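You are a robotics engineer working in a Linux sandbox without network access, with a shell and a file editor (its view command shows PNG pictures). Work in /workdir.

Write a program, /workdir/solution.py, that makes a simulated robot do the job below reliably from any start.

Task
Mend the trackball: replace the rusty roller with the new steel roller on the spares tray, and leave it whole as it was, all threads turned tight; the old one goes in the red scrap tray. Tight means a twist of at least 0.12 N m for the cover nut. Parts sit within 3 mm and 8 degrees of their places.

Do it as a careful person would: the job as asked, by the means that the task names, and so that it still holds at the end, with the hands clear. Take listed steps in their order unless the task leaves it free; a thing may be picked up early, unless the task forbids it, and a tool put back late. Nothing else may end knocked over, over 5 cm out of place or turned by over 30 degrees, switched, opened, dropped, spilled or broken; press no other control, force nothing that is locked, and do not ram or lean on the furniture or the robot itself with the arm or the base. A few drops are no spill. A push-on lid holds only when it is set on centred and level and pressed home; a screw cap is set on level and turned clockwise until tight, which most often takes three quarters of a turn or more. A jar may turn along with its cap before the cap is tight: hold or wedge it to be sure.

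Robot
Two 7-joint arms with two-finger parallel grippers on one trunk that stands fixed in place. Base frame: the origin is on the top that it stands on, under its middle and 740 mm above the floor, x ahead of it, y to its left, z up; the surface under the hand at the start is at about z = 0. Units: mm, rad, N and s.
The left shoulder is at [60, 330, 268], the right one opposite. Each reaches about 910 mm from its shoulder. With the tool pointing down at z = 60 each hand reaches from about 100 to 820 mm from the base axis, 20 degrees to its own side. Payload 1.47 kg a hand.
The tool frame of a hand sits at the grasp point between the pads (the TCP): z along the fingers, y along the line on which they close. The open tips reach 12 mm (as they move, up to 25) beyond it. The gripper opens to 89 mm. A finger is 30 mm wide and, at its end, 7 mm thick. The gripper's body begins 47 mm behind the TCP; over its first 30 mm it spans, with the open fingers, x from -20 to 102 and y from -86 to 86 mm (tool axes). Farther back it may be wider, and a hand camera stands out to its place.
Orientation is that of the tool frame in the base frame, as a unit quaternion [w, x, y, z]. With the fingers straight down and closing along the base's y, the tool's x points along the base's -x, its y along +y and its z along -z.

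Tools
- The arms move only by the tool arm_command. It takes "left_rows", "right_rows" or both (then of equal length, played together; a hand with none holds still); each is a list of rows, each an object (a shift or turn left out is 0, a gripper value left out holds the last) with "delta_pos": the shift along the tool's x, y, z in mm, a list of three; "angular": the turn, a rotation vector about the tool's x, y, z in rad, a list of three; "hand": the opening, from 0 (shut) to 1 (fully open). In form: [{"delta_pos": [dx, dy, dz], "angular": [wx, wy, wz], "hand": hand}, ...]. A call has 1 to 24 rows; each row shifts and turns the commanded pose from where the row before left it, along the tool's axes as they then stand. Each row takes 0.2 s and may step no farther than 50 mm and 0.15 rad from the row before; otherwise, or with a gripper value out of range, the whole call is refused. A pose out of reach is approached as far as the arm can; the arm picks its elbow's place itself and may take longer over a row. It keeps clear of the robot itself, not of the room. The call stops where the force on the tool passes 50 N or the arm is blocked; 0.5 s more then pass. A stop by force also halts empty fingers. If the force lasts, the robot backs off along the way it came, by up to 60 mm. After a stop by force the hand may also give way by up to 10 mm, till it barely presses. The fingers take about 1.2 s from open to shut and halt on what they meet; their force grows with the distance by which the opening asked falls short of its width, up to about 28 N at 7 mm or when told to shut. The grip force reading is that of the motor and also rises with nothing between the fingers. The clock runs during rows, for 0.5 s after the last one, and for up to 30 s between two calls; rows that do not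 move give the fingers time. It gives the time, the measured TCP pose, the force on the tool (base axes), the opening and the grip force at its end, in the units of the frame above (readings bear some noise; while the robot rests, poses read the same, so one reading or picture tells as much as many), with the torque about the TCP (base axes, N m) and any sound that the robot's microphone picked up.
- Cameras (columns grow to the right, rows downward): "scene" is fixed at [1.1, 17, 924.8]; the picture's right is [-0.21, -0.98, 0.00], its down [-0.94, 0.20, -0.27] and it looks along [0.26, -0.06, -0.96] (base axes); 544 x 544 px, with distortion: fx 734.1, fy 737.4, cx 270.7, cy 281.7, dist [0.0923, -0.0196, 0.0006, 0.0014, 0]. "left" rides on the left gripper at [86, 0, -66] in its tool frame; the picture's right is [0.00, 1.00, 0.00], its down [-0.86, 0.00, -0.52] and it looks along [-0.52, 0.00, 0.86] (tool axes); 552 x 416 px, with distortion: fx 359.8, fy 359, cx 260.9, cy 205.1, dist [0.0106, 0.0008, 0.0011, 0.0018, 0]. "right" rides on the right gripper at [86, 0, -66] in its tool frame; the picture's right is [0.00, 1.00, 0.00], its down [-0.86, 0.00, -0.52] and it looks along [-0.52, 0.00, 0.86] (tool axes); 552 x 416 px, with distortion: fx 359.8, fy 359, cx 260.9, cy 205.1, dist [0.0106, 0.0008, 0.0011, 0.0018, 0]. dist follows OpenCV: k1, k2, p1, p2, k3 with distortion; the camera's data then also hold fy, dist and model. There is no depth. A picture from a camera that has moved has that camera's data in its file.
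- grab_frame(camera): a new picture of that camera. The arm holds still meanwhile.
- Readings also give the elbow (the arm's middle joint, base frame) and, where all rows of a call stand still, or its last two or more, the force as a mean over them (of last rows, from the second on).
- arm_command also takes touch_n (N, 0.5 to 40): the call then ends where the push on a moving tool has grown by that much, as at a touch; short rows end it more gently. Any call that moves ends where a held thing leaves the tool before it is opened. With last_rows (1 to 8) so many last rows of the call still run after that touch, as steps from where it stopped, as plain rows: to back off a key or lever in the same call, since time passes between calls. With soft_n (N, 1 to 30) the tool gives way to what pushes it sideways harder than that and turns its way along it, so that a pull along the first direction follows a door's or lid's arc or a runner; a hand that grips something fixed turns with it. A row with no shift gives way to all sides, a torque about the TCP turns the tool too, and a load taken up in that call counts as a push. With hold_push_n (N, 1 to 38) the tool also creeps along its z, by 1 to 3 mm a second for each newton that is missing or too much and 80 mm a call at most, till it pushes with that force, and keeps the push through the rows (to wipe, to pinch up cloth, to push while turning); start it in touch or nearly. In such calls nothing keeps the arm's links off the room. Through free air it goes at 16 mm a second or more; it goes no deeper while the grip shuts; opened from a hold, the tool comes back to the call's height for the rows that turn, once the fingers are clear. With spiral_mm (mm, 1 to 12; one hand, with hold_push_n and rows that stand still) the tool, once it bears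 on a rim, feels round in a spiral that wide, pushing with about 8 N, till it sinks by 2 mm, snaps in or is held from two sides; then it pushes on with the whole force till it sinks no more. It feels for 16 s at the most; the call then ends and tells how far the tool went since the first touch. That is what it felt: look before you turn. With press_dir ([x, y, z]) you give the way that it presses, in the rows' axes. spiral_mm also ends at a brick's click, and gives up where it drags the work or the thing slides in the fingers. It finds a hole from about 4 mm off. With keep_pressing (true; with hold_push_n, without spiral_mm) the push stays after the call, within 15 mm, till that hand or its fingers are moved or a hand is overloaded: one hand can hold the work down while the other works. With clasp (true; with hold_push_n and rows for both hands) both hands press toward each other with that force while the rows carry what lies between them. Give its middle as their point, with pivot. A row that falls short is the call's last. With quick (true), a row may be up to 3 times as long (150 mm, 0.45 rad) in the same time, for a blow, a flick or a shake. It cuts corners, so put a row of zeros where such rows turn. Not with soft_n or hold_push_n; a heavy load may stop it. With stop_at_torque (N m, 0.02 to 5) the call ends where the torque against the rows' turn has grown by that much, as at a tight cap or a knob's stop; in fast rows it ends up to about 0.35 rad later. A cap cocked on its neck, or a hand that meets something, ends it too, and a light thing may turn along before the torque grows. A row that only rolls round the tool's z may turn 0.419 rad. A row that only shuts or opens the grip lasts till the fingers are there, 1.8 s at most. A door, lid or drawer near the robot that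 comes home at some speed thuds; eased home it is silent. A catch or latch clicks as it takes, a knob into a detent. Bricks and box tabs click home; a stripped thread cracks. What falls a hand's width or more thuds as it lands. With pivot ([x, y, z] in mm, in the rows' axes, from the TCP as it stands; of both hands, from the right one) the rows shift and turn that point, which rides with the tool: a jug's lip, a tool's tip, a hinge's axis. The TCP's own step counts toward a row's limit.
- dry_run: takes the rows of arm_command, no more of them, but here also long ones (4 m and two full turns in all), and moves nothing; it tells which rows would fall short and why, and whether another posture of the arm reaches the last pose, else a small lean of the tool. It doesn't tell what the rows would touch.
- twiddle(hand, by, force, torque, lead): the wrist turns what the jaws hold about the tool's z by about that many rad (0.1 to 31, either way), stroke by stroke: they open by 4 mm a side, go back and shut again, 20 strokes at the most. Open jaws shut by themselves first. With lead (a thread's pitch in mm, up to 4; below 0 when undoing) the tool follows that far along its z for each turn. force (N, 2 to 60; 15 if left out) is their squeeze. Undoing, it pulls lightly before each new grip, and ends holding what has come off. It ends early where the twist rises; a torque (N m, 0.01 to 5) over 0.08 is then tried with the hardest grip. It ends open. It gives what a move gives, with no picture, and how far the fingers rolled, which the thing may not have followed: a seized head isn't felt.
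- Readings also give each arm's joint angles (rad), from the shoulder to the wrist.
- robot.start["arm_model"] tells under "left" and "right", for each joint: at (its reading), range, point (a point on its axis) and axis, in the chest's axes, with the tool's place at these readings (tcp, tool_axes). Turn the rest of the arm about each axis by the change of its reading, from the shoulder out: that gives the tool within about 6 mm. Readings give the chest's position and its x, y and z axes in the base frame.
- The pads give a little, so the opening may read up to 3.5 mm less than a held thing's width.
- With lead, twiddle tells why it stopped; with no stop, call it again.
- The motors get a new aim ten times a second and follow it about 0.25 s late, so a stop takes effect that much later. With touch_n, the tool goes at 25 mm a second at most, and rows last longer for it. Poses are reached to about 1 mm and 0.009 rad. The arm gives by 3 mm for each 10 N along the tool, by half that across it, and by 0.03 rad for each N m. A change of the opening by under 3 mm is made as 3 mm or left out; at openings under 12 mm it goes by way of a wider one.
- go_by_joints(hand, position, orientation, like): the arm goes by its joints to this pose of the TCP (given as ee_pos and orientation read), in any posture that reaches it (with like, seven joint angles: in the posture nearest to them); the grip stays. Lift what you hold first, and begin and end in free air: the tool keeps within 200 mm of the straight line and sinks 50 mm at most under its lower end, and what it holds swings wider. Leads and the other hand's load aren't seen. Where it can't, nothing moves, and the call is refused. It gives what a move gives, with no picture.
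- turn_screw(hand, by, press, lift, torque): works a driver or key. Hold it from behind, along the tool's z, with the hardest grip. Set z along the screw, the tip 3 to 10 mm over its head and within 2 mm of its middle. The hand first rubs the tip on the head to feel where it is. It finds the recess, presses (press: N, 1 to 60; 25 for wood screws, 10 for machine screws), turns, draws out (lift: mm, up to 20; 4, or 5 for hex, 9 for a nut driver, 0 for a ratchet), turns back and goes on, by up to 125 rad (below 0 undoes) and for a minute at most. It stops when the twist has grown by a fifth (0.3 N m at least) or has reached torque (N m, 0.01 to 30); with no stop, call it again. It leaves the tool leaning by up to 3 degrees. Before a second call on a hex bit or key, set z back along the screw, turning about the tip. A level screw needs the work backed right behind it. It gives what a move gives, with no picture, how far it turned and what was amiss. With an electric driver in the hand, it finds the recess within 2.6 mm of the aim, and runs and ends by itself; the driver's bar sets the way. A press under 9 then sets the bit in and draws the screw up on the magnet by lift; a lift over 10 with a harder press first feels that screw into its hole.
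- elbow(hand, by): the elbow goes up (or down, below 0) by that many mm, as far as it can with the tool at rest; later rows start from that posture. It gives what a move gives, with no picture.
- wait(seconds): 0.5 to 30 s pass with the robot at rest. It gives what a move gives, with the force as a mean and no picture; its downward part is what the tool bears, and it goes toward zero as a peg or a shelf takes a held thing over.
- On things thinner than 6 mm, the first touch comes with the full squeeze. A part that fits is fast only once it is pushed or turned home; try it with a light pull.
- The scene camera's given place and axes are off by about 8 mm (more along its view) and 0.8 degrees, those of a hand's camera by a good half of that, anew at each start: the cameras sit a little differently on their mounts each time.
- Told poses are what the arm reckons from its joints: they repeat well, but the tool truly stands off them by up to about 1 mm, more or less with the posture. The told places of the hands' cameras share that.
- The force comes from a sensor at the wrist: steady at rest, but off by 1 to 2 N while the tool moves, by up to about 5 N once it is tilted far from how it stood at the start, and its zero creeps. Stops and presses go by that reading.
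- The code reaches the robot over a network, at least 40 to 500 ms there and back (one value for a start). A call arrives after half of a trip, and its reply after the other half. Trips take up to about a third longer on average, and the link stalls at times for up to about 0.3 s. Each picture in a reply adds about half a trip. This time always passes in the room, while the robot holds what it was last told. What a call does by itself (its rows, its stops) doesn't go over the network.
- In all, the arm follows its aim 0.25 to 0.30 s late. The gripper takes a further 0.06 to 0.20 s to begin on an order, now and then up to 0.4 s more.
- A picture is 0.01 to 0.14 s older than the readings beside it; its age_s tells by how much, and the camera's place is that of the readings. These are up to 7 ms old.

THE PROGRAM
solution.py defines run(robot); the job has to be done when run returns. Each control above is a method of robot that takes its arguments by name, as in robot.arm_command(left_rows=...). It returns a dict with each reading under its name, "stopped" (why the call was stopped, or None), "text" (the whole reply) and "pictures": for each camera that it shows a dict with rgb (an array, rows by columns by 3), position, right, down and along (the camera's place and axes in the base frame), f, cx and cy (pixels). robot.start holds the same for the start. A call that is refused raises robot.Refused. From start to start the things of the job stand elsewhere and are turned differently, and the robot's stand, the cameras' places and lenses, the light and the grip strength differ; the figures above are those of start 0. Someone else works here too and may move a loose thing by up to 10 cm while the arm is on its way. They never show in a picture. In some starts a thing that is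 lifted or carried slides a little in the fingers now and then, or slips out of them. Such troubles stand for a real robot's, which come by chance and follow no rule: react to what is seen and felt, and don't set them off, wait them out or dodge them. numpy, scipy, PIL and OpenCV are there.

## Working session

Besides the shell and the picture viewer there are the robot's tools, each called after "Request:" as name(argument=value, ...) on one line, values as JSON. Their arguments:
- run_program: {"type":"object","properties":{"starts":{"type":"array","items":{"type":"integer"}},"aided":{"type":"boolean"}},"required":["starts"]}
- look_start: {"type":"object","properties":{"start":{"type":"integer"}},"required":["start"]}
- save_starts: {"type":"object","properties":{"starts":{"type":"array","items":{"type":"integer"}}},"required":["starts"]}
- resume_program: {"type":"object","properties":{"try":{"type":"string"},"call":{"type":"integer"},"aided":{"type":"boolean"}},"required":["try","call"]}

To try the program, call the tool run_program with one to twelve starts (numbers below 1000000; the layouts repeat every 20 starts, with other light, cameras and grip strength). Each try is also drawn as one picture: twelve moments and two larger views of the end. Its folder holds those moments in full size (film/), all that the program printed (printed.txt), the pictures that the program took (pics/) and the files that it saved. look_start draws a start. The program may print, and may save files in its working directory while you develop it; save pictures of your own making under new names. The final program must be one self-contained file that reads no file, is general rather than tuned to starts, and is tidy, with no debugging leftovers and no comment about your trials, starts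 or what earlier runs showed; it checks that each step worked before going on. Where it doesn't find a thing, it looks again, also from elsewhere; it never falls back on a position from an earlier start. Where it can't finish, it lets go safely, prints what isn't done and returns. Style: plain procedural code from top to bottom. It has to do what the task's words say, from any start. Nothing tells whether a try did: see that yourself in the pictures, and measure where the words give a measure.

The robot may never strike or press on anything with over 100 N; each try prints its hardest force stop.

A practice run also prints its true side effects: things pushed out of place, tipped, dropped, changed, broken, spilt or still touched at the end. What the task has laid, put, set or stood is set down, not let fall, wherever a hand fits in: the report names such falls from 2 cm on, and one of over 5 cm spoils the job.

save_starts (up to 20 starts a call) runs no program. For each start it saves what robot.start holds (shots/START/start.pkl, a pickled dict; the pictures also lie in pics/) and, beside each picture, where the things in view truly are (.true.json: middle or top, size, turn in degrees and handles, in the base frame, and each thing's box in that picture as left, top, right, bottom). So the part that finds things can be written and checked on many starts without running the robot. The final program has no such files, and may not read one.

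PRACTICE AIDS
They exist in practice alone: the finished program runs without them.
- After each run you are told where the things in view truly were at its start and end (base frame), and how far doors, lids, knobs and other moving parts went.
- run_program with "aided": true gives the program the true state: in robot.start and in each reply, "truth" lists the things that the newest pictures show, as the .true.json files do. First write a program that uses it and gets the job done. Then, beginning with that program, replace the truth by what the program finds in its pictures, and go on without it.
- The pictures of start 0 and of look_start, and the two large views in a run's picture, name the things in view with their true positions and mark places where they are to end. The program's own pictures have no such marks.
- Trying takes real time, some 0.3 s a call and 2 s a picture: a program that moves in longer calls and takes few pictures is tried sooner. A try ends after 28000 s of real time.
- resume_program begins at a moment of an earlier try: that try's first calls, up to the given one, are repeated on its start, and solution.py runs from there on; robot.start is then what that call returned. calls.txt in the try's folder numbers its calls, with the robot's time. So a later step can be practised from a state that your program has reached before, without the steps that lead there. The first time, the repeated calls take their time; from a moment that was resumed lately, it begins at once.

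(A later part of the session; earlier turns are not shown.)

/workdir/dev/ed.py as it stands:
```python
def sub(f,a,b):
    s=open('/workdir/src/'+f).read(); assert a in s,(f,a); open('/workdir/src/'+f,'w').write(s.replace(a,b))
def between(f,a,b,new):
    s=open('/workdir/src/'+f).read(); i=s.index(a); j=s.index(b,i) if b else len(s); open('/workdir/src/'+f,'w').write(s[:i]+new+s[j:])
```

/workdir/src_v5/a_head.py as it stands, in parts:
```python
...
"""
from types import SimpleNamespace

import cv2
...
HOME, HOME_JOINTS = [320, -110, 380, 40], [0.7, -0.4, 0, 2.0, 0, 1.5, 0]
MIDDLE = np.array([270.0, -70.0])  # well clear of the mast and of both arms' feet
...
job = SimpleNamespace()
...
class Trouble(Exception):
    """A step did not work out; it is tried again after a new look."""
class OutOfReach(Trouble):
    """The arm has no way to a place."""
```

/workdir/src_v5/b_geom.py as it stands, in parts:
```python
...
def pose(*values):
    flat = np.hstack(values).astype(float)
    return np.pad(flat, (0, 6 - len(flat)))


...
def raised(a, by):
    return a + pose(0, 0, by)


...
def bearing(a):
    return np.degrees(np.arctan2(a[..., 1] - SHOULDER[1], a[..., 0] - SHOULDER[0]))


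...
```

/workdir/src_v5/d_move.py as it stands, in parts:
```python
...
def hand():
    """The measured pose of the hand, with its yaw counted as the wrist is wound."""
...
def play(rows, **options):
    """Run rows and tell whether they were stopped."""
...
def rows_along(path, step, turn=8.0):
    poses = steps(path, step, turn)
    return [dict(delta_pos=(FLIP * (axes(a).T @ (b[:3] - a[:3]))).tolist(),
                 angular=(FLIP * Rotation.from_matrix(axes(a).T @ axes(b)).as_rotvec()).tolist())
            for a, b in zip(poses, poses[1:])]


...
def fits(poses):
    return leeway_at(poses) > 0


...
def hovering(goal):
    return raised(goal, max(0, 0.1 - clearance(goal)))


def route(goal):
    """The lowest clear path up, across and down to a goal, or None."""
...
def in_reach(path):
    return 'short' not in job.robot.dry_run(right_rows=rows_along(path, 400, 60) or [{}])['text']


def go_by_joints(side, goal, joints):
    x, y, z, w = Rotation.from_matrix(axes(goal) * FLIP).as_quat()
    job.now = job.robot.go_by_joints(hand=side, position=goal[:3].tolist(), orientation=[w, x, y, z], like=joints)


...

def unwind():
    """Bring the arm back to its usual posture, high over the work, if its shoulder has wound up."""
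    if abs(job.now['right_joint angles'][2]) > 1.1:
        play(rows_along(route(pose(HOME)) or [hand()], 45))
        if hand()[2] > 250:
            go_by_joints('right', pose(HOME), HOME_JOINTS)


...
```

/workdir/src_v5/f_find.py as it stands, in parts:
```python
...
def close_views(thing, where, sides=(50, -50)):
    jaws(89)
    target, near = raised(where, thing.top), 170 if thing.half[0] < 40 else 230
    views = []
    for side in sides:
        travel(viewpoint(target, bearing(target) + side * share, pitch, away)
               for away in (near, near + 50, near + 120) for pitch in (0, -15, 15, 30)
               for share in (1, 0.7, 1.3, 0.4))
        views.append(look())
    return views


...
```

```bash
cd /workdir && for r in 035_start107 036_start113 036_start114; do echo == $r; cat runs/$r/printed.txt; tail -3 runs/$r/calls.txt | cut -c1-200; done
```

```text
== 035_start107
put_cover_on: the grip on the cover missed
put_cover_on: the cover is nowhere to be seen
put_cover_on: there is no way for the arm to get there
The trackball is mended.
861 1507.3 s arm_command
862 1508.5 s arm_command
863 1509.9 s arm_command
== 036_start113
take_ball_out: the ball does not lie as it should
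The trackball is mended.
779 1084.2 s arm_command
780 1085.1 s arm_command
781 1086.2 s arm_command
== 036_start114
take_nut_off: the arm was stopped on its way
The trackball is mended.
701 1169.1 s arm_command
702 1170.1 s arm_command
703 1171.2 s arm_command
```

```bash
cd /workdir && python - <<'E'
exec(open('/workdir/dev/ed.py').read())
between('d_move.py','def unwind():',None,'''def go_home():
    """Bring the empty hand high over the work, with the arm in its usual posture."""
    play(rows_along(route(pose(HOME)) or [hand()], 45))
    if hand()[2] > 250:
        with suppress(job.robot.Refused):
            go_by_joints('right', pose(HOME), HOME_JOINTS)


def go_over(goals):
    """Go to hover over the first of the goals that can be reached; return that goal, or None."""
    for goal in goals:
        hover = hovering(goal)
        path = route(hover) if fits(np.array([goal, hover])).all() else None
        if path and in_reach(path + [raised(path[-1], goal[2] - hover[2])]):
            step = 15 if job.held else 45
            if play(rows_along(path[:2], step) + [{}] + rows_along(path[1:], step) + [{}]):
                raise Trouble('the arm was stopped on its way')
            return goal
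    return None


def travel(goals):
    """Go over one of the goals and return it; if there is no way from here, go by the middle."""
    shoulder_wound = abs(job.now['right_joint angles'][2]) > 1.1
    if shoulder_wound and not job.held:
        go_home()
    for choice in tee(goals):
        goal = go_over(choice)
        if goal is not None:
            return goal
        if job.held:
            now = hand()
            go_over([pose(MIDDLE, now[2], now[3] + bearing(MIDDLE) - bearing(now), now[4:])])
        else:
            go_home()
    raise OutOfReach('there is no way for the arm to get there')


''')
sub('a_head.py','from types import SimpleNamespace\n','from contextlib import suppress\nfrom itertools import tee\nfrom types import SimpleNamespace\n')
sub('f_find.py','''               for away in (near, near + 50, near + 120) for pitch in (0, -15, 15, 30)
               for share in (1, 0.7, 1.3, 0.4))
''','''               for shares in ((1, 0.7, 1.3, 0.4), (-2, 0)) for away in (near, near + 50, near + 120)
               for pitch in (0, -15, 15, 30) for share in shares)
''')
E
tail -c 300 src/d_move.py | cat -A | tail -5; diff -r src src_v5 | head -120; ./build.sh
```

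```text
        else:$
            go_home()$
    raise OutOfReach('there is no way for the arm to get there')$
$
$
diff -r src/a_head.py src_v5/a_head.py
7,8d6
< from contextlib import suppress
< from itertools import tee
diff -r src/d_move.py src_v5/d_move.py
154,158c154,158
< def go_home():
<     """Bring the empty hand high over the work, with the arm in its usual posture."""
<     play(rows_along(route(pose(HOME)) or [hand()], 45))
<     if hand()[2] > 250:
<         with suppress(job.robot.Refused):
---
> def unwind():
>     """Bring the arm back to its usual posture, high over the work, if its shoulder has wound up."""
>     if abs(job.now['right_joint angles'][2]) > 1.1:
>         play(rows_along(route(pose(HOME)) or [hand()], 45))
>         if hand()[2] > 250:
162,163c162,165
< def go_over(goals):
<     """Go to hover over the first of the goals that can be reached; return that goal, or None."""
---
> def travel(goals):
>     """Go to hover over the first of the goals that can be reached, and return that goal."""
>     if not job.held:
>         unwind()
172,188d173
<     return None
< 
< 
< def travel(goals):
<     """Go over one of the goals and return it; if there is no way from here, go by the middle."""
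<     shoulder_wound = abs(job.now['right_joint angles'][2]) > 1.1
<     if shoulder_wound and not job.held:
<         go_home()
<     for choice in tee(goals):
<         goal = go_over(choice)
<         if goal is not None:
<             return goal
<         if job.held:
<             now = hand()
<             go_over([pose(MIDDLE, now[2], now[3] + bearing(MIDDLE) - bearing(now), now[4:])])
<         else:
<             go_home()
diff -r src/f_find.py src_v5/f_find.py
45,46c45,46
<                for shares in ((1, 0.7, 1.3, 0.4), (-2, 0)) for away in (near, near + 50, near + 120)
<                for pitch in (0, -15, 15, 30) for share in shares)
---
>                for away in (near, near + 50, near + 120) for pitch in (0, -15, 15, 30)
>                for share in (1, 0.7, 1.3, 0.4))
1399 solution.py
```

Request:
run_program(starts=[111,107,113,114])

```text
start 111: the program ran to its end; ended at 1039 s after 724 calls; force stops 0; side effects: none; picture: runs/038_start111/film.png
truly, at the start (base frame, mm): trackball case middle [191.0, 77.0, 22.0], turned -34.0 degrees; steel roller middle [238.0, -107.0, 8.0], turned -137.0 degrees; ball middle [191.0, 77.0, 41.0], turned -34.0 degrees; trackball cover middle [191.0, 77.0, 46.0], turned -34.0 degrees; cover nut middle [135.0, 115.0, 44.0], turned -34.0 degrees; cover nut middle [247.0, 38.0, 44.0], turned -34.0 degrees; red scrap tray top [373.0, 175.0, 4.0], turned 88.0 degrees; leaflet middle [552.0, -22.0, 133.0], turned -94.0 degrees; scrap tray middle [373.0, 175.0, 12.0], turned -92.0 degrees
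truly, at the end (base frame, mm): trackball case middle [191.0, 75.0, 22.0], turned -34.0 degrees; ball middle [191.0, 75.0, 41.0], turned -34.0 degrees; trackball cover middle [192.0, 75.0, 46.0], turned -34.0 degrees; cover nut middle [135.0, 113.0, 44.0], turned 91.0 degrees; cover nut middle [248.0, 37.0, 44.0], turned -160.0 degrees; rusty roller middle [373.0, 174.0, 12.0], turned -62.0 degrees; red scrap tray top [373.0, 175.0, 4.0], turned 88.0 degrees; scrap tray middle [373.0, 175.0, 12.0], turned -92.0 degrees; leaflet middle [552.0, -22.0, 133.0], turned -94.0 degrees
The trackball is mended.

start 107: the program ran to its end; ended at 2179 s after 1061 calls; force stops 0; side effects: none; picture: runs/038_start107/film.png
truly, at the start (base frame, mm): trackball case middle [188.0, -103.0, 22.0], turned -63.0 degrees; steel roller middle [346.0, -201.0, 8.0], turned 122.0 degrees; ball middle [188.0, -103.0, 41.0], turned -63.0 degrees; trackball cover middle [188.0, -103.0, 46.0], turned -63.0 degrees; cover nut middle [157.0, -43.0, 44.0], turned -63.0 degrees; cover nut middle [219.0, -163.0, 44.0], turned -63.0 degrees; red scrap tray top [313.0, 107.0, 4.0], turned 90.0 degrees; leaflet middle [488.0, -85.0, 133.0], turned -89.0 degrees; spares tray middle [228.0, -353.0, 8.0], turned -101.0 degrees; scrap tray middle [313.0, 107.0, 12.0], turned -90.0 degrees
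truly, at the end (base frame, mm): trackball case middle [186.0, -104.0, 22.0], turned -63.0 degrees; ball middle [186.0, -104.0, 41.0], turned -63.0 degrees; trackball cover middle [187.0, -104.0, 46.0], turned -64.0 degrees; cover nut middle [156.0, -43.0, 44.0], turned 79.0 degrees; cover nut middle [217.0, -165.0, 44.0], turned -71.0 degrees; rusty roller middle [313.0, 107.0, 12.0], turned -90.0 degrees; red scrap tray top [313.0, 107.0, 4.0], turned 90.0 degrees; scrap tray middle [313.0, 107.0, 12.0], turned -90.0 degrees; leaflet middle [488.0, -85.0, 133.0], turned -89.0 degrees; spares tray middle [228.0, -353.0, 8.0], turned -101.0 degrees
take_nut_off: the arm was stopped on its way
take_nut_off: the nut is nowhere to be seen
take_nut_off: the nut is nowhere to be seen
take_nut_off: the nut is nowhere to be seen
The trackball is mended.

start 113: the program ran to its end; ended at 1161 s after 787 calls; force stops 0; side effects: none; picture: runs/038_start113/film.png
truly, at the start (base frame, mm): trackball case middle [213.0, -139.0, 22.0], turned -71.0 degrees; steel roller middle [53.0, -205.0, 8.0], turned -135.0 degrees; ball middle [213.0, -139.0, 41.0], turned -71.0 degrees; trackball cover middle [213.0, -139.0, 46.0], turned -71.0 degrees; cover nut middle [191.0, -75.0, 44.0], turned -71.0 degrees; cover nut middle [235.0, -204.0, 44.0], turned -71.0 degrees; red scrap tray top [259.0, 112.0, 4.0], turned 95.0 degrees; leaflet middle [456.0, -132.0, 133.0], turned -93.0 degrees; scrap tray middle [259.0, 112.0, 12.0], turned -85.0 degrees; spares tray middle [192.0, -361.0, 8.0], turned -89.0 degrees
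truly, at the end (base frame, mm): trackball case middle [214.0, -142.0, 22.0], turned -72.0 degrees; ball middle [214.0, -142.0, 41.0], turned -70.0 degrees; trackball cover middle [214.0, -141.0, 46.0], turned -72.0 degrees; cover nut middle [193.0, -77.0, 44.0], turned 164.0 degrees; cover nut middle [235.0, -206.0, 44.0], turned 38.0 degrees; rusty roller middle [259.0, 112.0, 12.0], turned -85.0 degrees; red scrap tray top [259.0, 112.0, 4.0], turned 95.0 degrees; scrap tray middle [259.0, 112.0, 12.0], turned -85.0 degrees; leaflet middle [456.0, -132.0, 133.0], turned -93.0 degrees; spares tray middle [188.0, -364.0, 8.0], turned -88.0 degrees
put_cover_on: the arm was stopped on its way
put_nut_on: the arm was stopped on its way
The trackball is mended.

start 114: the program ran to its end; ended at 1150 s after 694 calls; force stops 0; side effects: none; picture: runs/038_start114/film.png
truly, at the start (base frame, mm): trackball case middle [156.0, -109.0, 22.0], turned -60.0 degrees; steel roller middle [331.0, -125.0, 8.0], turned -10.0 degrees; ball middle [156.0, -109.0, 41.0], turned -60.0 degrees; trackball cover middle [156.0, -109.0, 46.0], turned -60.0 degrees; cover nut middle [122.0, -50.0, 44.0], turned -60.0 degrees; cover nut middle [190.0, -167.0, 44.0], turned -60.0 degrees; red scrap tray top [343.0, 73.0, 4.0], turned 76.0 degrees; leaflet middle [535.0, -152.0, 133.0], turned -92.0 degrees; scrap tray middle [343.0, 73.0, 12.0], turned -104.0 degrees; spares tray middle [295.0, -365.0, 8.0], turned -94.0 degrees
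truly, at the end (base frame, mm): trackball case middle [157.0, -110.0, 22.0], turned -60.0 degrees; ball middle [157.0, -110.0, 41.0], turned -59.0 degrees; trackball cover middle [156.0, -110.0, 46.0], turned -60.0 degrees; cover nut middle [122.0, -51.0, 44.0], turned 24.0 degrees; cover nut middle [191.0, -168.0, 44.0], turned -166.0 degrees; rusty roller middle [345.0, 75.0, 12.0], turned 106.0 degrees; red scrap tray top [343.0, 73.0, 4.0], turned 76.0 degrees; scrap tray middle [343.0, 73.0, 12.0], turned -104.0 degrees; spares tray middle [295.0, -365.0, 8.0], turned -94.0 degrees; leaflet middle [535.0, -152.0, 133.0], turned -92.0 degrees
The trackball is mended.
```

```bash
cd /workdir && grep -n -v -E "sink|pinch_flange|threaded|twist|refit" runs/038_start107/log.txt | cut -c1-250 | sed -n 1,90p
```

```text
1:   3.5  BY JOINTS [ 1.  -0.8 -0.7  2.3 -0.5  1.6 -2.6] [ 375.8 -328.3  313.   180.     0.     0. ] -> [ 1.  -0.8 -0.7  2.3 -0.5  1.6 -2.6]
2:   6.1  BY JOINTS [ 1.  -0.8 -0.7  2.3 -0.5  1.6 -2.6] [ 375.7 -328.5  313.   180.     0.1    0. ] -> [ 1.  -0.8 -0.7  2.3 -0.5  1.6 -2.6]
3:  10.2  BY JOINTS [ 1.  -0.8 -0.7  2.3 -0.5  1.6 -2.6] [ 375.7 -328.5  313.   180.     0.1    0. ] -> [ 0.7 -0.4  0.   2.   0.   1.6  0. ]
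4:  11.4  > get_bearings (call 5) [ 0.7 -0.4  0. ]
5:  23.4    chart [388.  -3. -82.]
6:  50.8    calibrate [ 188.4 -102.7    0.   117.4    0.     0. ]  [   2.1  -40.9 -105.3   -0.5    0.4   -0.1]
7:  50.8    chart [388.  -3. -86.]
8:  67.6    examine scrap tray v8 True [313.4 109.    0. ] -> [313.4 108.    0.  270.   -0.    0. ]   ['0.78 0.78']
9:  87.9    examine steel roller v10 True [ 345.9 -199.7    8. ] -> [ 346.3 -201.     8.5  302.6    1.6   -0. ]   ['0.45 0.45']
10:  92.0  > take_nut_off nut (call 44) [ 0.7 -0.3 -0.3]
11:  98.5    sight cover v11 True 0.67 [ 187.7 -103.4    0.   117.5    0.     0. ] 
26: 214.5    > put_aside (call 109) [ 1.5 -0.8 -0.9]
28: 230.4  > take_nut_off nut (call 117) [ 1.2 -0.8 -0.8]
29: 241.3    sight cover v12 True 0.64 [ 187.9 -103.8    0.   117.    -0.    -0. ] 
52: 410.3    > put_aside (call 219) [ 1.3 -0.3 -0. ]
53: 413.4      CALL 221 stopped in row 8 (right hand): the held thing left the tool; the commanded pose is now the measured one [] False [233.5  -7.2  80.4 118.9  -0.2  -0. ] [-0.3, -0.2, -0.4] 0.0
54: 413.4      !! put_aside the arm was stopped on its way
55: 413.4    !! take_nut_off the arm was stopped on its way
56: 416.6  > take_nut_off nut (call 223) [ 1.2 -0.1 -0.1]
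57: 418.1    > find nut (call 224) [ 1.2 -0.1 -0.1]
58: 427.9      examine nut v14 False [233.5  -7.2   6. ] -> [233.5  -7.2   6.  117.    0.    0. ] fallen  ['0.05 0.04', '0.09 0.07', '0.11 0.09', '0.14 0.13']
59: 444.8      chart [388.  -3. -86.]
60: 467.9      examine nut v19 False [ 218.  -389.6    9.2] -> [233.5  -7.2   6.  117.    0.    0. ] fallen  ['0.22 0.14', '0.20 0.18', '0.14 0.12', '0.19 0.15']
61: 485.0      examine nut v21 False [ 398.5 -182.7    9.2] -> [233.5  -7.2   6.  117.    0.    0. ] fallen  ['0.07 0.07', '0.12 0.06', '0.19 0.17', '0.15 0.05']
62: 502.2      examine nut v23 False [ 158.9 -204.8    9.2] -> [233.5  -7.2   6.  117.    0.    0. ] fallen  ['0.09 0.09', '0.10 0.09', '0.10 0.10', '0.15 0.15']
63: 516.4      examine nut v25 False [ 230.6 -366.8    9.2] -> [233.5  -7.2   6.  117.    0.    0. ] fallen  ['0.15 0.13', '0.32 0.25', '0.21 0.10', '0.18 0.17']
64: 583.1      BY JOINTS [ 2.  -0.8 -0.8  2.  -0.6  1.8  0.6] [ 320.2 -110.7  380.6   40.2   -0.3    0. ] -> [ 0.7 -0.4  0.   2.   0.   1.6  0. ]
65: 583.1      dry: [ 0.7 -0.4  0. ]  row 2, 3, 4 (row 2: the arm would meet the other arm; short by 140.0 mm and 0.454 rad; no clear posture reaches the last pose from here)
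66: 587.2      BY JOINTS [ 0.7 -0.4  0.   2.   0.   1.6 -0. ] [ 319.8 -110.4  380.    40.4    0.     0. ] -> [ 0.7 -0.4  0.   2.   0.   1.6  0. ]
67: 587.2      examine nut v31 False [-45.7 338.7   9.2] -> [233.5  -7.2   6.  117.    0.    0. ] fallen  ['0.40 0.35', '0.43 0.43', '0.33 0.32', '0.37 0.34']
68: 597.7      examine nut v33 False [ 216.6 -392.2    9.2] -> [233.5  -7.2   6.  117.    0.    0. ] fallen  ['0.20 0.16', '0.21 0.16', '0.22 0.21', '0.22 0.22']
69: 614.8      examine nut v35 False [ 286.1 -262.9    9.2] -> [233.5  -7.2   6.  117.    0.    0. ] fallen  ['0.14 0.10', '0.17 0.13', '0.21 0.14', '0.15 0.10']
70: 630.9      examine nut v37 False [ 244.6 -254.6    9.2] -> [233.5  -7.2   6.  117.    0.    0. ] fallen  ['0.10 0.10', '0.15 0.12', '0.17 0.15', '0.16 0.08']
71: 630.9      !! find the nut is nowhere to be seen
72: 630.9    !! take_nut_off the nut is nowhere to be seen
73: 637.0  > take_nut_off nut (call 316) [ 0.4 -0.9 -0. ]
74: 639.0    > find nut (call 317) [ 0.4 -0.9 -0. ]
75: 651.8      examine nut v39 False [233.5  -7.2   6. ] -> [233.5  -7.2   6.  117.    0.    0. ] fallen  ['0.07 0.02', '0.07 0.07', '0.11 0.10', '0.14 0.13']
76: 668.5      chart [388.  -3. -86.]
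77: 692.7      examine nut v44 False [ 218.2 -389.3    9.2] -> [233.5  -7.2   6.  117.    0.    0. ] fallen  ['0.17 0.15', '0.19 0.16', '0.13 0.13', '0.19 0.16']
78: 710.5      examine nut v46 False [ 398.5 -181.5    9.2] -> [233.5  -7.2   6.  117.    0.    0. ] fallen  ['0.07 0.07', '0.11 0.07', '0.19 0.16', '0.09 0.05']
79: 728.0      examine nut v48 False [ 159.6 -205.2    9.2] -> [233.5  -7.2   6.  117.    0.    0. ] fallen  ['0.09 0.08', '0.18 0.10', '0.11 0.10', '0.15 0.12']
80: 734.3      dry: [ 1.2 -0.9 -0.6]  row 2, 3 (row 2: the arm would meet the other arm; short by 45.0 mm and 0.035 rad; no clear posture reaches the last pose from here; it does with the tool turned by [0.436
81: 739.4      dry: [ 1.7  0.7 -0.5]  row 2 (row 2: the arm would meet the robot's body; short by 3.0 mm and 0.052 rad; no clear posture reaches the last pose from here; it does with the tool turned by [0.244,
82: 739.4      dry: [ 1.7  0.7 -0.5]  row 2 (row 2: the arm is stretched; short by 21.0 mm and 0.279 rad; no clear posture reaches the last pose from here; it does with the tool turned by [0.367, 0.262, -0.262
83: 739.4      dry: [ 1.7  0.7 -0.5]  row 2 (row 2: the arm is stretched; short by 4.0 mm and 0.052 rad; no clear posture reaches the last pose from here; it does with the tool turned by [0.209, 0.07, -0.14] r
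84: 739.4      dry: [ 1.7  0.7 -0.5]  row 2, 3 (row 2: the arm would meet the other arm; short by 4.0 mm and 0.035 rad; no clear posture reaches the last pose from here; it does with the tool turned by [0.105,
85: 739.4      dry: [ 1.7  0.7 -0.5]  row 3 (row 3: the arm is stretched; short by 31.0 mm and 0.244 rad; no clear posture reaches the last pose from here; it does with the tool turned by [0.419, 0.279, -0.14]
86: 739.4      dry: [ 1.7  0.7 -0.5]  row 3 (row 3: the arm is stretched; short by 53.0 mm and 0.506 rad; no clear posture reaches the last pose from here; it does with the tool turned by [0.506, 0.035, -0.105
87: 746.6      examine nut v50 False [117.9 282.2   9.2] -> [233.5  -7.2   6.  117.    0.    0. ] fallen  ['0.14 0.12', '0.29 0.15', '0.10 0.09', '0.20 0.19']
88: 781.1      BY JOINTS [ 2.2 -1.  -0.8  2.  -0.7  1.9  0.8] [ 318.5 -110.1  379.6   40.    -0.1    0.1] -> [ 0.7 -0.4  0.   2.   0.   1.6  0. ]
89: 818.3      BY JOINTS [ 0.7 -0.5  0.   2.   0.   1.6 -0. ] [ 320.4 -110.2  379.7   40.1   -0.2    0.5] -> [ 0.7 -0.4  0.   2.   0.   1.6 -0. ]
90: 818.3      dry: [ 0.7 -0.4  0. ]  row 2, 3, 4 (row 2: the arm would meet the other arm; short by 140.0 mm and 0.454 rad; no clear posture reaches the last pose from here)
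91: 822.4      BY JOINTS [ 0.7 -0.4  0.   2.   0.   1.6 -0. ] [ 320.4 -110.2  379.7   40.     0.1    0. ] -> [ 0.7 -0.4  0.   2.   0.   1.6 -0. ]
92: 822.4      examine nut v56 False [-45.  338.5   9.2] -> [233.5  -7.2   6.  117.    0.    0. ] fallen  ['0.41 0.40', '0.43 0.42', '0.31 0.29', '0.42 0.37']
93: 832.9      examine nut v58 False [ 223.4 -393.     9.2] -> [233.5  -7.2   6.  117.    0.    0. ] fallen  ['0.20 0.18', '0.21 0.19', '0.13 0.13', '0.19 0.16']
94: 852.9      examine nut v60 False [192.    7.6   9.2] -> [233.5  -7.2   6.  117.    0.    0. ] fallen  ['0.13 0.07', '0.16 0.10', '0.21 0.20', '0.13 0.12']
95: 868.1      examine nut v62 False [ 241.3 -253.9    9.2] -> [233.5  -7.2   6.  117.    0.    0. ] fallen  ['0.10 0.09', '0.15 0.11', '0.17 0.17', '0.10 0.08']
96: 868.1      !! find the nut is nowhere to be seen
97: 868.1    !! take_nut_off the nut is nowhere to be seen
98: 874.4  > take_nut_off nut (call 419) [ 0.5 -1.  -0.1]
99: 876.5    > find nut (call 420) [ 0.5 -1.  -0.1]
100: 889.3      examine nut v64 False [233.5  -7.2   6. ] -> [233.5  -7.2   6.  117.    0.    0. ] fallen  ['0.08 0.05', '0.05 0.05', '0.09 0.08', '0.12 0.11']
101: 905.9      chart [388.  -3. -86.]
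102: 928.8      examine nut v69 False [ 398.4 -187.4    9.2] -> [233.5  -7.2   6.  117.    0.    0. ] fallen  ['0.09 0.04', '0.11 0.06', '0.19 0.19', '0.22 0.04']
103: 944.4      examine nut v71 False [ 218.3 -390.     9.2] -> [233.5  -7.2   6.  117.    0.    0. ] fallen  ['0.14 0.13', '0.21 0.18', '0.19 0.14', '0.20 0.16']
104: 963.9      examine nut v73 False [ 159.2 -204.4    9.2] -> [233.5  -7.2   6.  117.    0.    0. ] fallen  ['0.10 0.08', '0.12 0.09', '0.13 0.10', '0.18 0.16']
105: 979.8      examine nut v75 False [ 397.7 -166.8    9.2] -> [233.5  -7.2   6.  117.    0.    0. ] fallen  ['0.08 0.03', '0.15 0.10', '0.19 0.19', '0.07 0.07']
106:1011.8      BY JOINTS [ 2.  -0.8 -0.8  2.  -0.5  1.7  0.6] [ 320.3 -109.2  381.3   40.2   -0.3    0. ] -> [ 0.7 -0.4  0.   2.  -0.   1.6  0. ]
107:1050.3      BY JOINTS [ 0.7 -0.5  0.   2.   0.   1.6  0. ] [ 319.4 -110.1  380.5   40.1   -0.2   -0.2] -> [ 0.7 -0.5  0.   2.   0.   1.6  0. ]
108:1050.3      dry: [ 0.7 -0.5  0. ]  row 2, 3, 4 (row 2: the arm would meet the other arm; short by 138.0 mm and 0.436 rad; no clear posture reaches the last pose from here)
109:1054.5      BY JOINTS [ 0.7 -0.4  0.   2.   0.   1.6 -0. ] [ 320.8 -110.5  380.2   39.9    0.3   -0. ] -> [ 0.7 -0.4  0.   2.   0.   1.6 -0. ]
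110:1054.5      examine nut v81 False [-45.4 338.2   9.2] -> [233.5  -7.2   6.  117.    0.    0. ] fallen  ['0.43 0.40', '0.43 0.42', '0.33 0.28', '0.40 0.39']
111:1064.9      examine nut v83 False [ 216.5 -392.1    9.2] -> [233.5  -7.2   6.  117.    0.    0. ] fallen  ['0.17 0.17', '0.19 0.18', '0.26 0.22', '0.22 0.20']
112:1079.7      examine nut v85 False [ 169.6 -429.2    9.2] -> [233.5  -7.2   6.  117.    0.    0. ] fallen  ['0.16 0.09', '0.17 0.13', '0.20 0.12', '0.32 0.28']
113:1097.3      examine nut v87 False [ 241.5 -253.8    9.2] -> [233.5  -7.2   6.  117.    0.    0. ] fallen  ['0.13 0.10', '0.11 0.11', '0.16 0.15', '0.08 0.08']
114:1097.3      !! find the nut is nowhere to be seen
115:1097.3    !! take_nut_off the nut is nowhere to be seen
116:1103.8  > take_nut_off nut (call 515) [ 0.4 -1.  -0. ]
117:1105.8    > find nut (call 516) [ 0.4 -1.  -0. ]
118:1118.4      examine nut v89 False [233.5  -7.2   6. ] -> [233.5  -7.2   6.  117.    0.    0. ] fallen  ['0.06 0.05', '0.04 0.03', '0.12 0.11', '0.13 0.13']
119:1135.4      chart [388.  -3. -86.]
120:1158.7      examine nut v94 False [ 398.6 -188.5    9.2] -> [233.5  -7.2   6.  117.    0.    0. ] fallen  ['0.07 0.06', '0.11 0.07', '0.19 0.19', '0.16 0.07']
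121:1173.9      examine nut v96 False [ 218.1 -389.7    9.2] -> [233.5  -7.2   6.  117.    0.    0. ] fallen  ['0.18 0.16', '0.17 0.17', '0.22 0.14', '0.22 0.14']
122:1190.6      examine nut v98 False [ 398.1 -163.6    9.2] -> [233.5  -7.2   6.  117.    0.    0. ] fallen  ['0.08 0.05', '0.13 0.12', '0.20 0.20', '0.08 0.07']
123:1207.7      examine nut v100 False [ 158.9 -204.9    9.2] -> [233.5  -7.2   6.  117.    0.    0. ] fallen  ['0.09 0.09', '0.14 0.10', '0.11 0.10', '0.15 0.15']
124:1239.9      BY JOINTS [ 1.9 -0.8 -0.8  2.  -0.5  1.7  0.5] [ 320.  -110.7  379.2   40.    -0.1    0.3] -> [ 0.7 -0.4  0.   2.  -0.   1.6  0. ]
125:1276.0      BY JOINTS [ 0.7 -0.5  0.   2.   0.   1.5  0. ] [ 319.8 -110.8  379.6   39.7   -0.3    0.1] -> [ 0.7 -0.4  0.   2.   0.   1.6 -0. ]
126:1276.0      dry: [ 0.7 -0.4  0. ]  row 2, 3, 4 (row 2: the arm would meet the other arm; short by 138.0 mm and 0.436 rad; no clear posture reaches the last pose from here)
127:1279.9      BY JOINTS [ 0.7 -0.4  0.   2.   0.   1.6 -0. ] [ 319.9 -109.4  380.4   40.1    0.1    0.5] -> [ 0.7 -0.4  0.   2.   0.   1.6  0. ]
```

```bash
cd /workdir && grep -n -B6 -A14 "CALL" runs/038_start113/log.txt | cut -c1-250 | sed -n 1,90p
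```

```text
141- 608.9  > put_cover_on (call 416) [ 0.7 -0.8  0.2]
142- 608.9    > find case (call 416) [ 0.7 -0.8  0.2]
143- 617.8      examine case v42 True [ 213.5 -140.8    0. ] -> [ 213.5 -140.8   -0.   108.6    0.     0. ]   ['0.67 0.67']
144- 627.5    sight cover v43 True 0.82 [119.4 150.1 -33.8  93.5  -0.1   0.1] 
145- 633.3    sink left -0.4 xy [-0.6  0.6] [ 119.5  150.    30.2 -176.5    0.     0. ] [0.1, 0.0, 0.2]
146- 635.4    take cover gap 57.2 force 26.1 [ -0.8   0.  -63.9 -89.7  -0.5  -0.1]
147: 637.2    CALL 434 stopped in row 6 (right hand): the held thing left the tool; the commanded pose is now the measured one [] False [119.1 150.  107.  183.3  -0.    0.1] [0.0, -0.2, 0.0] 38.4
148- 637.2    !! put_cover_on the arm was stopped on its way
149- 638.1  > put_cover_on (call 435) [1.3 0.2 0.2]
150- 638.1    > find cover (call 435) [1.3 0.2 0.2]
151- 640.2      dry: [1.3 0.2 0.2]  row 1 (row 1: the arm would meet the other arm; short by 27.0 mm and 0.576 rad; no clear posture reaches the last pose from here; it does with the tool turned by [0.175, -
152- 640.2      dry: [1.3 0.2 0.2]  row 1 (row 1: the arm would meet the other arm; short by 27.0 mm and 0.401 rad; no clear posture reaches the last pose from here; it does with the tool turned by [0.262, 0
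153- 640.2      dry: [1.3 0.2 0.2]  row 2 (row 2: the arm would meet the other arm; short by 10.0 mm and 0.244 rad; no clear posture reaches the last pose from here; it does with the tool turned by [0.192, 0
154- 640.2      dry: [1.3 0.2 0.2]  row 2 (row 2: the arm would meet the other arm; short by 14.0 mm and 0.454 rad; no clear posture reaches the last pose from here; it does with the tool turned by [0.087, 0
155- 643.5      dry: [1.2 0.1 0.2]  row 1, 2, 3 (row 1: the arm would meet the other arm; short by 7.0 mm and 0.681 rad; another posture of the arm reaches the last pose)
156- 643.5      dry: [1.2 0.1 0.2]  row 1, 2 (row 1: the arm would meet the other arm; short by 12.0 mm and 0.908 rad; no clear posture reaches the last pose from here; it does with the tool turned by [0.262
157- 643.5      dry: [1.2 0.1 0.2]  row 1, 2, 3 (row 1: the arm would meet the other arm; short by 6.0 mm and 0.768 rad; another posture of the arm reaches the last pose)
158- 643.5      dry: [1.2 0.1 0.2]  row 1, 2 (row 1: the arm would meet the other arm; short by 14.0 mm and 0.768 rad; no clear posture reaches the last pose from here; it does with the tool turned by [0.244
159- 643.5      dry: [1.2 0.1 0.2]  row 1, 2 (row 1: the arm would meet the other arm; short by 12.0 mm and 1.012 rad; another posture of the arm reaches the last pose)
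160- 643.5      dry: [1.2 0.1 0.2]  row 1, 2, 3 (row 1: the arm would meet the other arm; short by 8.0 mm and 0.768 rad; no clear posture reaches the last pose from here; it does with the tool turned by [0.2
161- 643.5      dry: [1.2 0.1 0.2]  row 1, 2 (row 1: the arm would meet the other arm; short by 9.0 mm and 0.75 rad; another posture of the arm reaches the last pose)
--
206- 709.0    examine cover v51 True [ 213.5 -141.1   -0. ] -> [ 213.4 -141.    -0.3  108.5   -0.    -0. ]   ['0.79 0.79']
207- 711.7  > put_nut_on nut (call 522) [-0.1 -1.   0.8]
208- 713.4    > start_nut nut (call 523) [-0.1 -1.   0.8]
209- 718.9      sight nut v52 True 0.81 [ 289.8 -249.1    6.   125.5    0.    -0. ] 
210- 725.0      sink left 0.0 xy [-0.1  0.4] [ 289.8 -249.1   28.3  125.5    0.     0. ] [0.2, 0.0, 0.3]
211- 726.3      take nut gap 18.4 force 26.0 [ -0.3   0.  -22.3   0.   -0.1  -0.2]
212: 729.2      CALL 533 stopped in row 11 (right hand): the held thing left the tool; the commanded pose is now the measured one [] False [ 237.3 -207.9   79.3  168.7    0.2   -0.1] [0.2, 0.0, 0.2] 0.0
213- 729.2      !! start_nut the arm was stopped on its way
214- 729.2    !! put_nut_on the arm was stopped on its way
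215- 731.6  > put_nut_on nut (call 535) [ 0.5 -0.8  0.2]
216- 732.7    > find nut (call 536) [ 0.5 -0.8  0.2]
217- 742.3      examine nut v54 False [ 237.3 -207.9    6. ] -> [ 237.3 -207.9    6.   125.     0.     0. ] fallen  ['0.38 0.37', '0.33 0.19', '0.12 0.10', '0.14 0.13']
218- 755.5      BY JOINTS [-0.  -0.5  0.5  2.   0.3  1.6 -0.3] [ 319.9 -110.2  379.6   40.2   -0.     0.1] -> [ 0.7 -0.4  0.   2.   0.   1.6  0. ]
219- 760.8      chart [ 364.    5. -128.]
220- 783.1      examine nut v59 True [ 235.9 -256.     6. ] -> [ 235.5 -255.9    5.7   -0.     0.    -0. ]   ['0.74 0.74', '0.54 0.54', '0.24 0.18', '0.24 0.23']
221- 783.1    > start_nut nut (call 562) [ 0.5 -0.6 -0.3]
222- 797.4      sight nut v60 True 0.84 [ 235.9 -256.     5.7   -0.     0.    -0. ] 
223- 803.9      sink left 2.5 xy [-1.  0.] [ 235.9 -263.8   28.9   90.   -45.     0. ] [0.3, 0.1, -1.0]
224- 805.4      take nut gap 18.4 force 25.7 [-12.8  -0.8 -23.7   0.4  45.2   0.6]
225- 805.4      > put_aside (call 571) [ 0.5 -1.4 -2. ]
226- 815.6        sink left -0.1 xy [-0.3  0.1] [ 289.1 -267.8   31.8   90.3  -45.2   -0.4] [0.2, 0.2, -0.7]
```

```bash
cd /workdir && grep -n -v -E "pinch_flange|threaded|twist|refit|dry:" runs/038_start107/log.txt | cut -c1-250 | awk -F: '$1>=124' | sed -n 1,60p
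```

```text
124:1239.9      BY JOINTS [ 1.9 -0.8 -0.8  2.  -0.5  1.7  0.5] [ 320.  -110.7  379.2   40.    -0.1    0.3] -> [ 0.7 -0.4  0.   2.  -0.   1.6  0. ]
125:1276.0      BY JOINTS [ 0.7 -0.5  0.   2.   0.   1.5  0. ] [ 319.8 -110.8  379.6   39.7   -0.3    0.1] -> [ 0.7 -0.4  0.   2.   0.   1.6 -0. ]
127:1279.9      BY JOINTS [ 0.7 -0.4  0.   2.   0.   1.6 -0. ] [ 319.9 -109.4  380.4   40.1    0.1    0.5] -> [ 0.7 -0.4  0.   2.   0.   1.6  0. ]
128:1279.9      examine nut v106 False [-45.6 338.4   9.2] -> [233.5  -7.2   6.  117.    0.    0. ] fallen  ['0.42 0.40', '0.44 0.43', '0.36 0.31', '0.37 0.37']
129:1290.3      examine nut v108 False [ 217.  -392.1    9.2] -> [233.5  -7.2   6.  117.    0.    0. ] fallen  ['0.18 0.18', '0.18 0.16', '0.23 0.17', '0.21 0.20']
130:1309.6      examine nut v110 True [231.2  50.6   9.2] -> [230.6  51.    9.2  67.2  -0.   -0. ] fallen  ['0.26 0.26', '0.26 0.26', '0.33 0.32', '0.22 0.17']
131:1315.5  > take_cover_off (call 604) [1.1 0.  0. ]
132:1327.1    chart [388.  -3. -86.]
133:1332.8    sight cover v114 True 0.61 [ 187.8 -103.8    0.   117.2   -0.     0. ] 
134:1338.6    sink left 0.3 xy [-0.3 -0.5] [ 187.8 -103.8   64.    27.2    0.     0. ] [0.0, 0.2, 0.8]
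135:1340.9    take cover gap 57.1 force 28.2 [  0.3   0.  -64.5  90.2  -0.    0.1]
136:1340.9    > put_aside (call 622) [ 1.4 -0.4 -0.4]
137:1356.2      sink left -0.1 xy [-0.7  0.5] [159.5 159.9  30.5  12.   -0.1  -0. ] [0.2, 0.1, 0.8]
141:1371.9    examine cover v116 True [159.  160.5 -34. ] -> [159.6 160.5 -33.9 101.8  -0.3  -0.1]   ['0.76 0.76']
142:1386.8  > take_ball_out (call 648) [ 1.  -0.7 -0. ]
143:1393.2    sight ball v119 True 0.57 [ 188.1 -103.5   41.   117.2   -0.     0. ] 
144:1399.6    sink left -0.1 xy [ 0.2 -1. ] [ 188.1 -103.5   57.   117.2    0.     0. ] [-0.1, 0.3, 0.7]
145:1402.2    take ball gap 50.5 force 27.4 [  0.7   0.  -16.2   0.    0.2   0. ]
147:1409.9    sight cover v120 True 0.61 [159.5 160.9 -33.9 101.8  -0.3  -0.1] 
148:1418.0    sink left -0.8 xy [-0.1 -0. ] [159.4 159.5  52.3 101.8  -0.5  -0.1] [0.3, 0.8, 0.8]
152:1431.5    examine ball v122 True [159.5 160.5  36.1] -> [159.7 160.2  35.7 101.8   0.   -0. ]   ['0.83 0.83']
153:1434.1  > find_rusty_roller (call 676) [ 1.8  0.2 -0.5]
154:1444.7    sight case v124 True 0.71 [ 187.8 -103.8    0.   117.1   -0.     0. ] 
155:1447.5  > scrap_old_roller (call 684) [ 1.3 -0.6 -0.3]
156:1454.5    sight rusty roller v125 True 0.44 [208.7 -92.7  22.  -62.7   0.   -0. ] 
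157:1461.2    sink left 0.6 xy [-0.4  0.9] [208.7 -92.7  43.  117.3   0.    0. ] [-0.1, 0.2, 0.4]
159:1463.0    take rusty roller gap 15.5 force 27.9 [  -0.9    0.   -21.5 -179.6    0.1    0.1]
161:1469.2    sight scrap tray v126 True 0.65 [313.2 108.    0.  269.8  -0.    0. ] 
162:1477.1    sink left 0.0 xy [ 0.2 -0.2] [312.9 108.4  33.6  89.8   0.4   0.1] [-0.2, 0.2, 0.7]
163:1490.8    examine rusty roller v128 True [313.2 108.   12.4] -> [313.4 107.2  11.8 -89.9   0.1  -0. ]   ['0.40 0.39']
164:1494.6  > fit_new_roller (call 708) [ 2.1  0.5 -1.1]
165:1501.8    sight steel roller v129 True 0.44 [ 346.1 -200.6    8.5  303.5    1.6   -0. ] 
166:1509.3    sink left -1.0 xy [-0.1 -0.7] [ 346.1 -200.6   29.5  123.5    0.     0. ] [0.1, 0.3, 0.4]
167:1511.2    take steel roller gap 9.9 force 27.3 [  0.2   0.  -20.2 179.6   1.5   0.1]
169:1516.5    sight case v130 True 0.57 [ 187.9 -103.6    0.   117.1   -0.     0. ] 
170:1525.0    sink left -0.2 xy [ 0.1 -0.1] [208.1 -93.1  42.7 117.2  -0.4   0.1] [0.2, 0.1, 0.9]
171:1525.0    > shed (call 722) [ 2.  -0.4 -1.1]
172:1543.1    examine steel roller v132 True [208.4 -93.1  22. ] -> [208.4 -93.3  21.6 -63.1   1.2  -0. ]   ['0.39 0.39']
173:1550.9    sight case v133 True 0.61 [ 187.7 -103.9   -0.   117.2   -0.     0. ] 
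174:1550.9    > is_down [208.1 -93.4  27.   27.2   0.    0. ] (call 738) [ 1.5 -0.5 -0.6]
175:1559.2      sink left 0.0 xy [0.8 0.1] [208.1 -93.4  51.4  27.2   0.    0. ] [0.0, 0.4, 1.0]
176:1563.8  > put_ball_in (call 745) [ 1.5 -0.5 -0.6]
177:1569.8    sight ball v134 True 0.78 [159.1 161.   35.7 101.8  -0.   -0. ] 
178:1576.4    sink left 0.3 xy [0.7 0.6] [159.1 161.   51.7 101.8   0.    0. ] [0.1, 0.3, 0.8]
179:1578.8    take ball gap 50.5 force 27.6 [ -0.5   0.  -16.6   0.    0.1   0.1]
181:1585.2    sight case v135 True 0.53 [ 188.  -103.7   -0.   117.1   -0.     0. ] 
182:1593.4    sink left -0.2 xy [0.2 0.1] [ 186.7 -101.6   58.6  117.1   -0.1   -0.1] [0.1, 0.1, 0.7]
183:1605.8    examine ball v137 True [ 188.  -103.7   41. ] -> [ 187.7 -104.1   40.2  117.1   -0.    -0. ]   ['0.63 0.63']
184:1608.5  > put_cover_on (call 769) [ 1.2 -0.7 -0.1]
185:1608.5    > find case (call 769) [ 1.2 -0.7 -0.1]
186:1619.2      examine case v139 True [ 188.  -103.7   -0. ] -> [ 188.  -103.8   -0.   117.1    0.    -0. ]   ['0.69 0.69']
187:1631.3    sight cover v140 True 0.79 [159.1 160.2 -33.9 101.9  -0.3  -0.1] 
188:1638.9    sink left -0.1 xy [-0.4 -0.4] [ 159.1  159.9   30.1 -168.1    0.     0. ] [0.2, 0.4, 0.7]
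189:1641.3    take cover gap 57.1 force 27.3 [ -0.5   0.  -64.  -89.8  -0.5  -0.1]
191:1657.5    sink left 0.6 xy [0.  0.2] [ 187.6 -104.1   64.1 -153.    -0.3    0.3] [0.2, 0.2, -0.2]
192:1672.2    examine cover v143 True [ 188.  -103.8   -0. ] -> [ 188.7 -103.6    0.2  116.8   -0.1   -0.2]   ['0.81 0.81']
193:1675.4  > put_nut_on nut (call 802) [ 0.7 -0.7  0.3]
194:1677.5    > start_nut nut (call 803) [ 0.7 -0.7  0.3]
195:1683.8      sight nut v144 True 0.76 [ 269.9 -209.2    6.   136.1    0.    -0. ] 
196:1691.4      sink left -0.1 xy [0.  0.3] [ 269.9 -209.2   28.3  136.1    0.     0. ] [0.2, 0.3, 0.7]
```

```bash
cd /workdir && python dev/sheet.py 038_start107 12 23 dev/s107.png; cat dev/sheet.py
```

```text
import sys,glob,cv2,numpy as np
d,a,b,out=sys.argv[1],int(sys.argv[2]),int(sys.argv[3]),sys.argv[4]
F=sorted(glob.glob(f'runs/{d}/pics/*_right.png'))[a:b]
T=[]
for f in F:
    im=cv2.resize(cv2.imread(f),(230,173),interpolation=cv2.INTER_AREA)
    cv2.putText(im,f.split('/')[-1][:3],(2,14),0,0.5,(0,255,255),1); T.append(im)
T+=[T[0]*0]*(-len(T)%6)
cv2.imwrite(out,np.vstack([np.hstack(T[i:i+6]) for i in range(0,len(T),6)]))
```

```bash
cd /workdir && python - <<'E'
import cv2,numpy as np
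d='runs/038_start107/'
ims=[cv2.imread(d+'v%03d.png'%i) for i in (13,14,15,16,109,110)]
for im,i in zip(ims,(13,14,15,16,109,110)): cv2.putText(im,str(i),(4,20),0,0.7,(0,255,255),2)
cv2.imwrite('dev/s107.png',np.vstack([np.hstack(ims[:3]),np.hstack(ims[3:])]))
E
```

```text
(no output)
```

View /workdir/dev/s107.png

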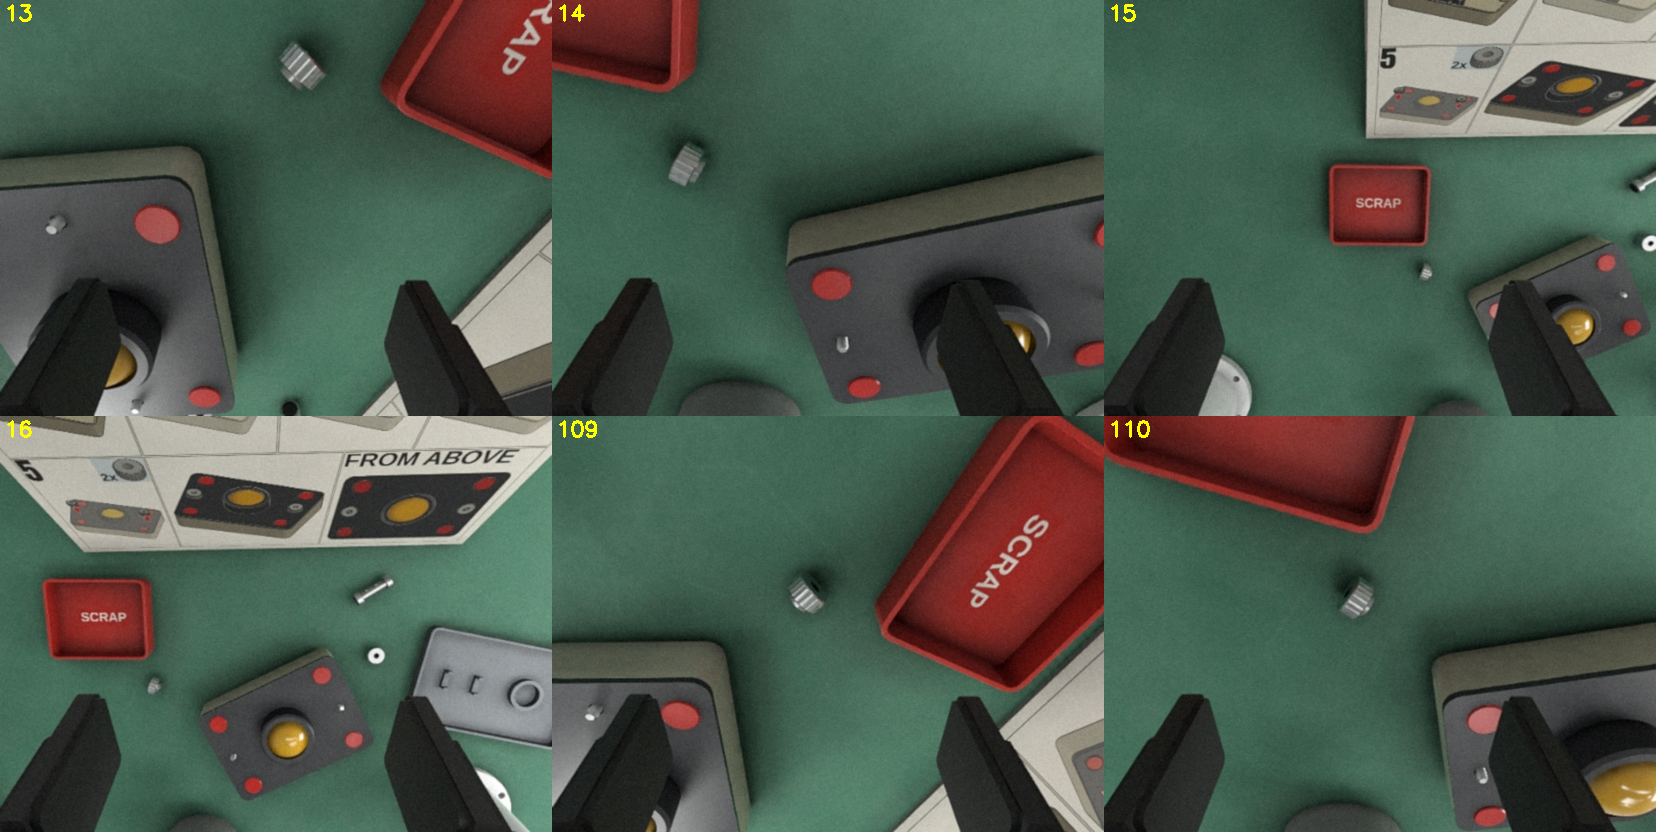

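```bash
cd /workdir && ls dev | head -100; grep -l "meta.pkl" dev/*.py
```

```text
cal.pkl
cal0.pkl
collect.py
data.py
drill.py
drill2.py
e1.py
e10.py
e11.py
e12.py
e13.py
e14.py
e2.py
e3.py
e4.py
e5.py
e6.py
e7.py
e8.py
e9.py
ed.py
exp.py
fake.py
final_v5.py
kin0.py
layouts.pkl
lib0.py
lib1.py
mont.py
mounts.pkl
mounts1.pkl
mounts2.pkl
nutcases.py
nutlib.py
nuts_false.png
nuts_hard.png
ortho.py
s100.png
s107.png
s108.png
s112.png
s113.png
s_three.png
sheet.py
start0lit.py
t1.py
t2.py
t3.py
t4.py
trace.py
world.py
dev/nutcases.py
dev/nutlib.py
dev/trace.py
```

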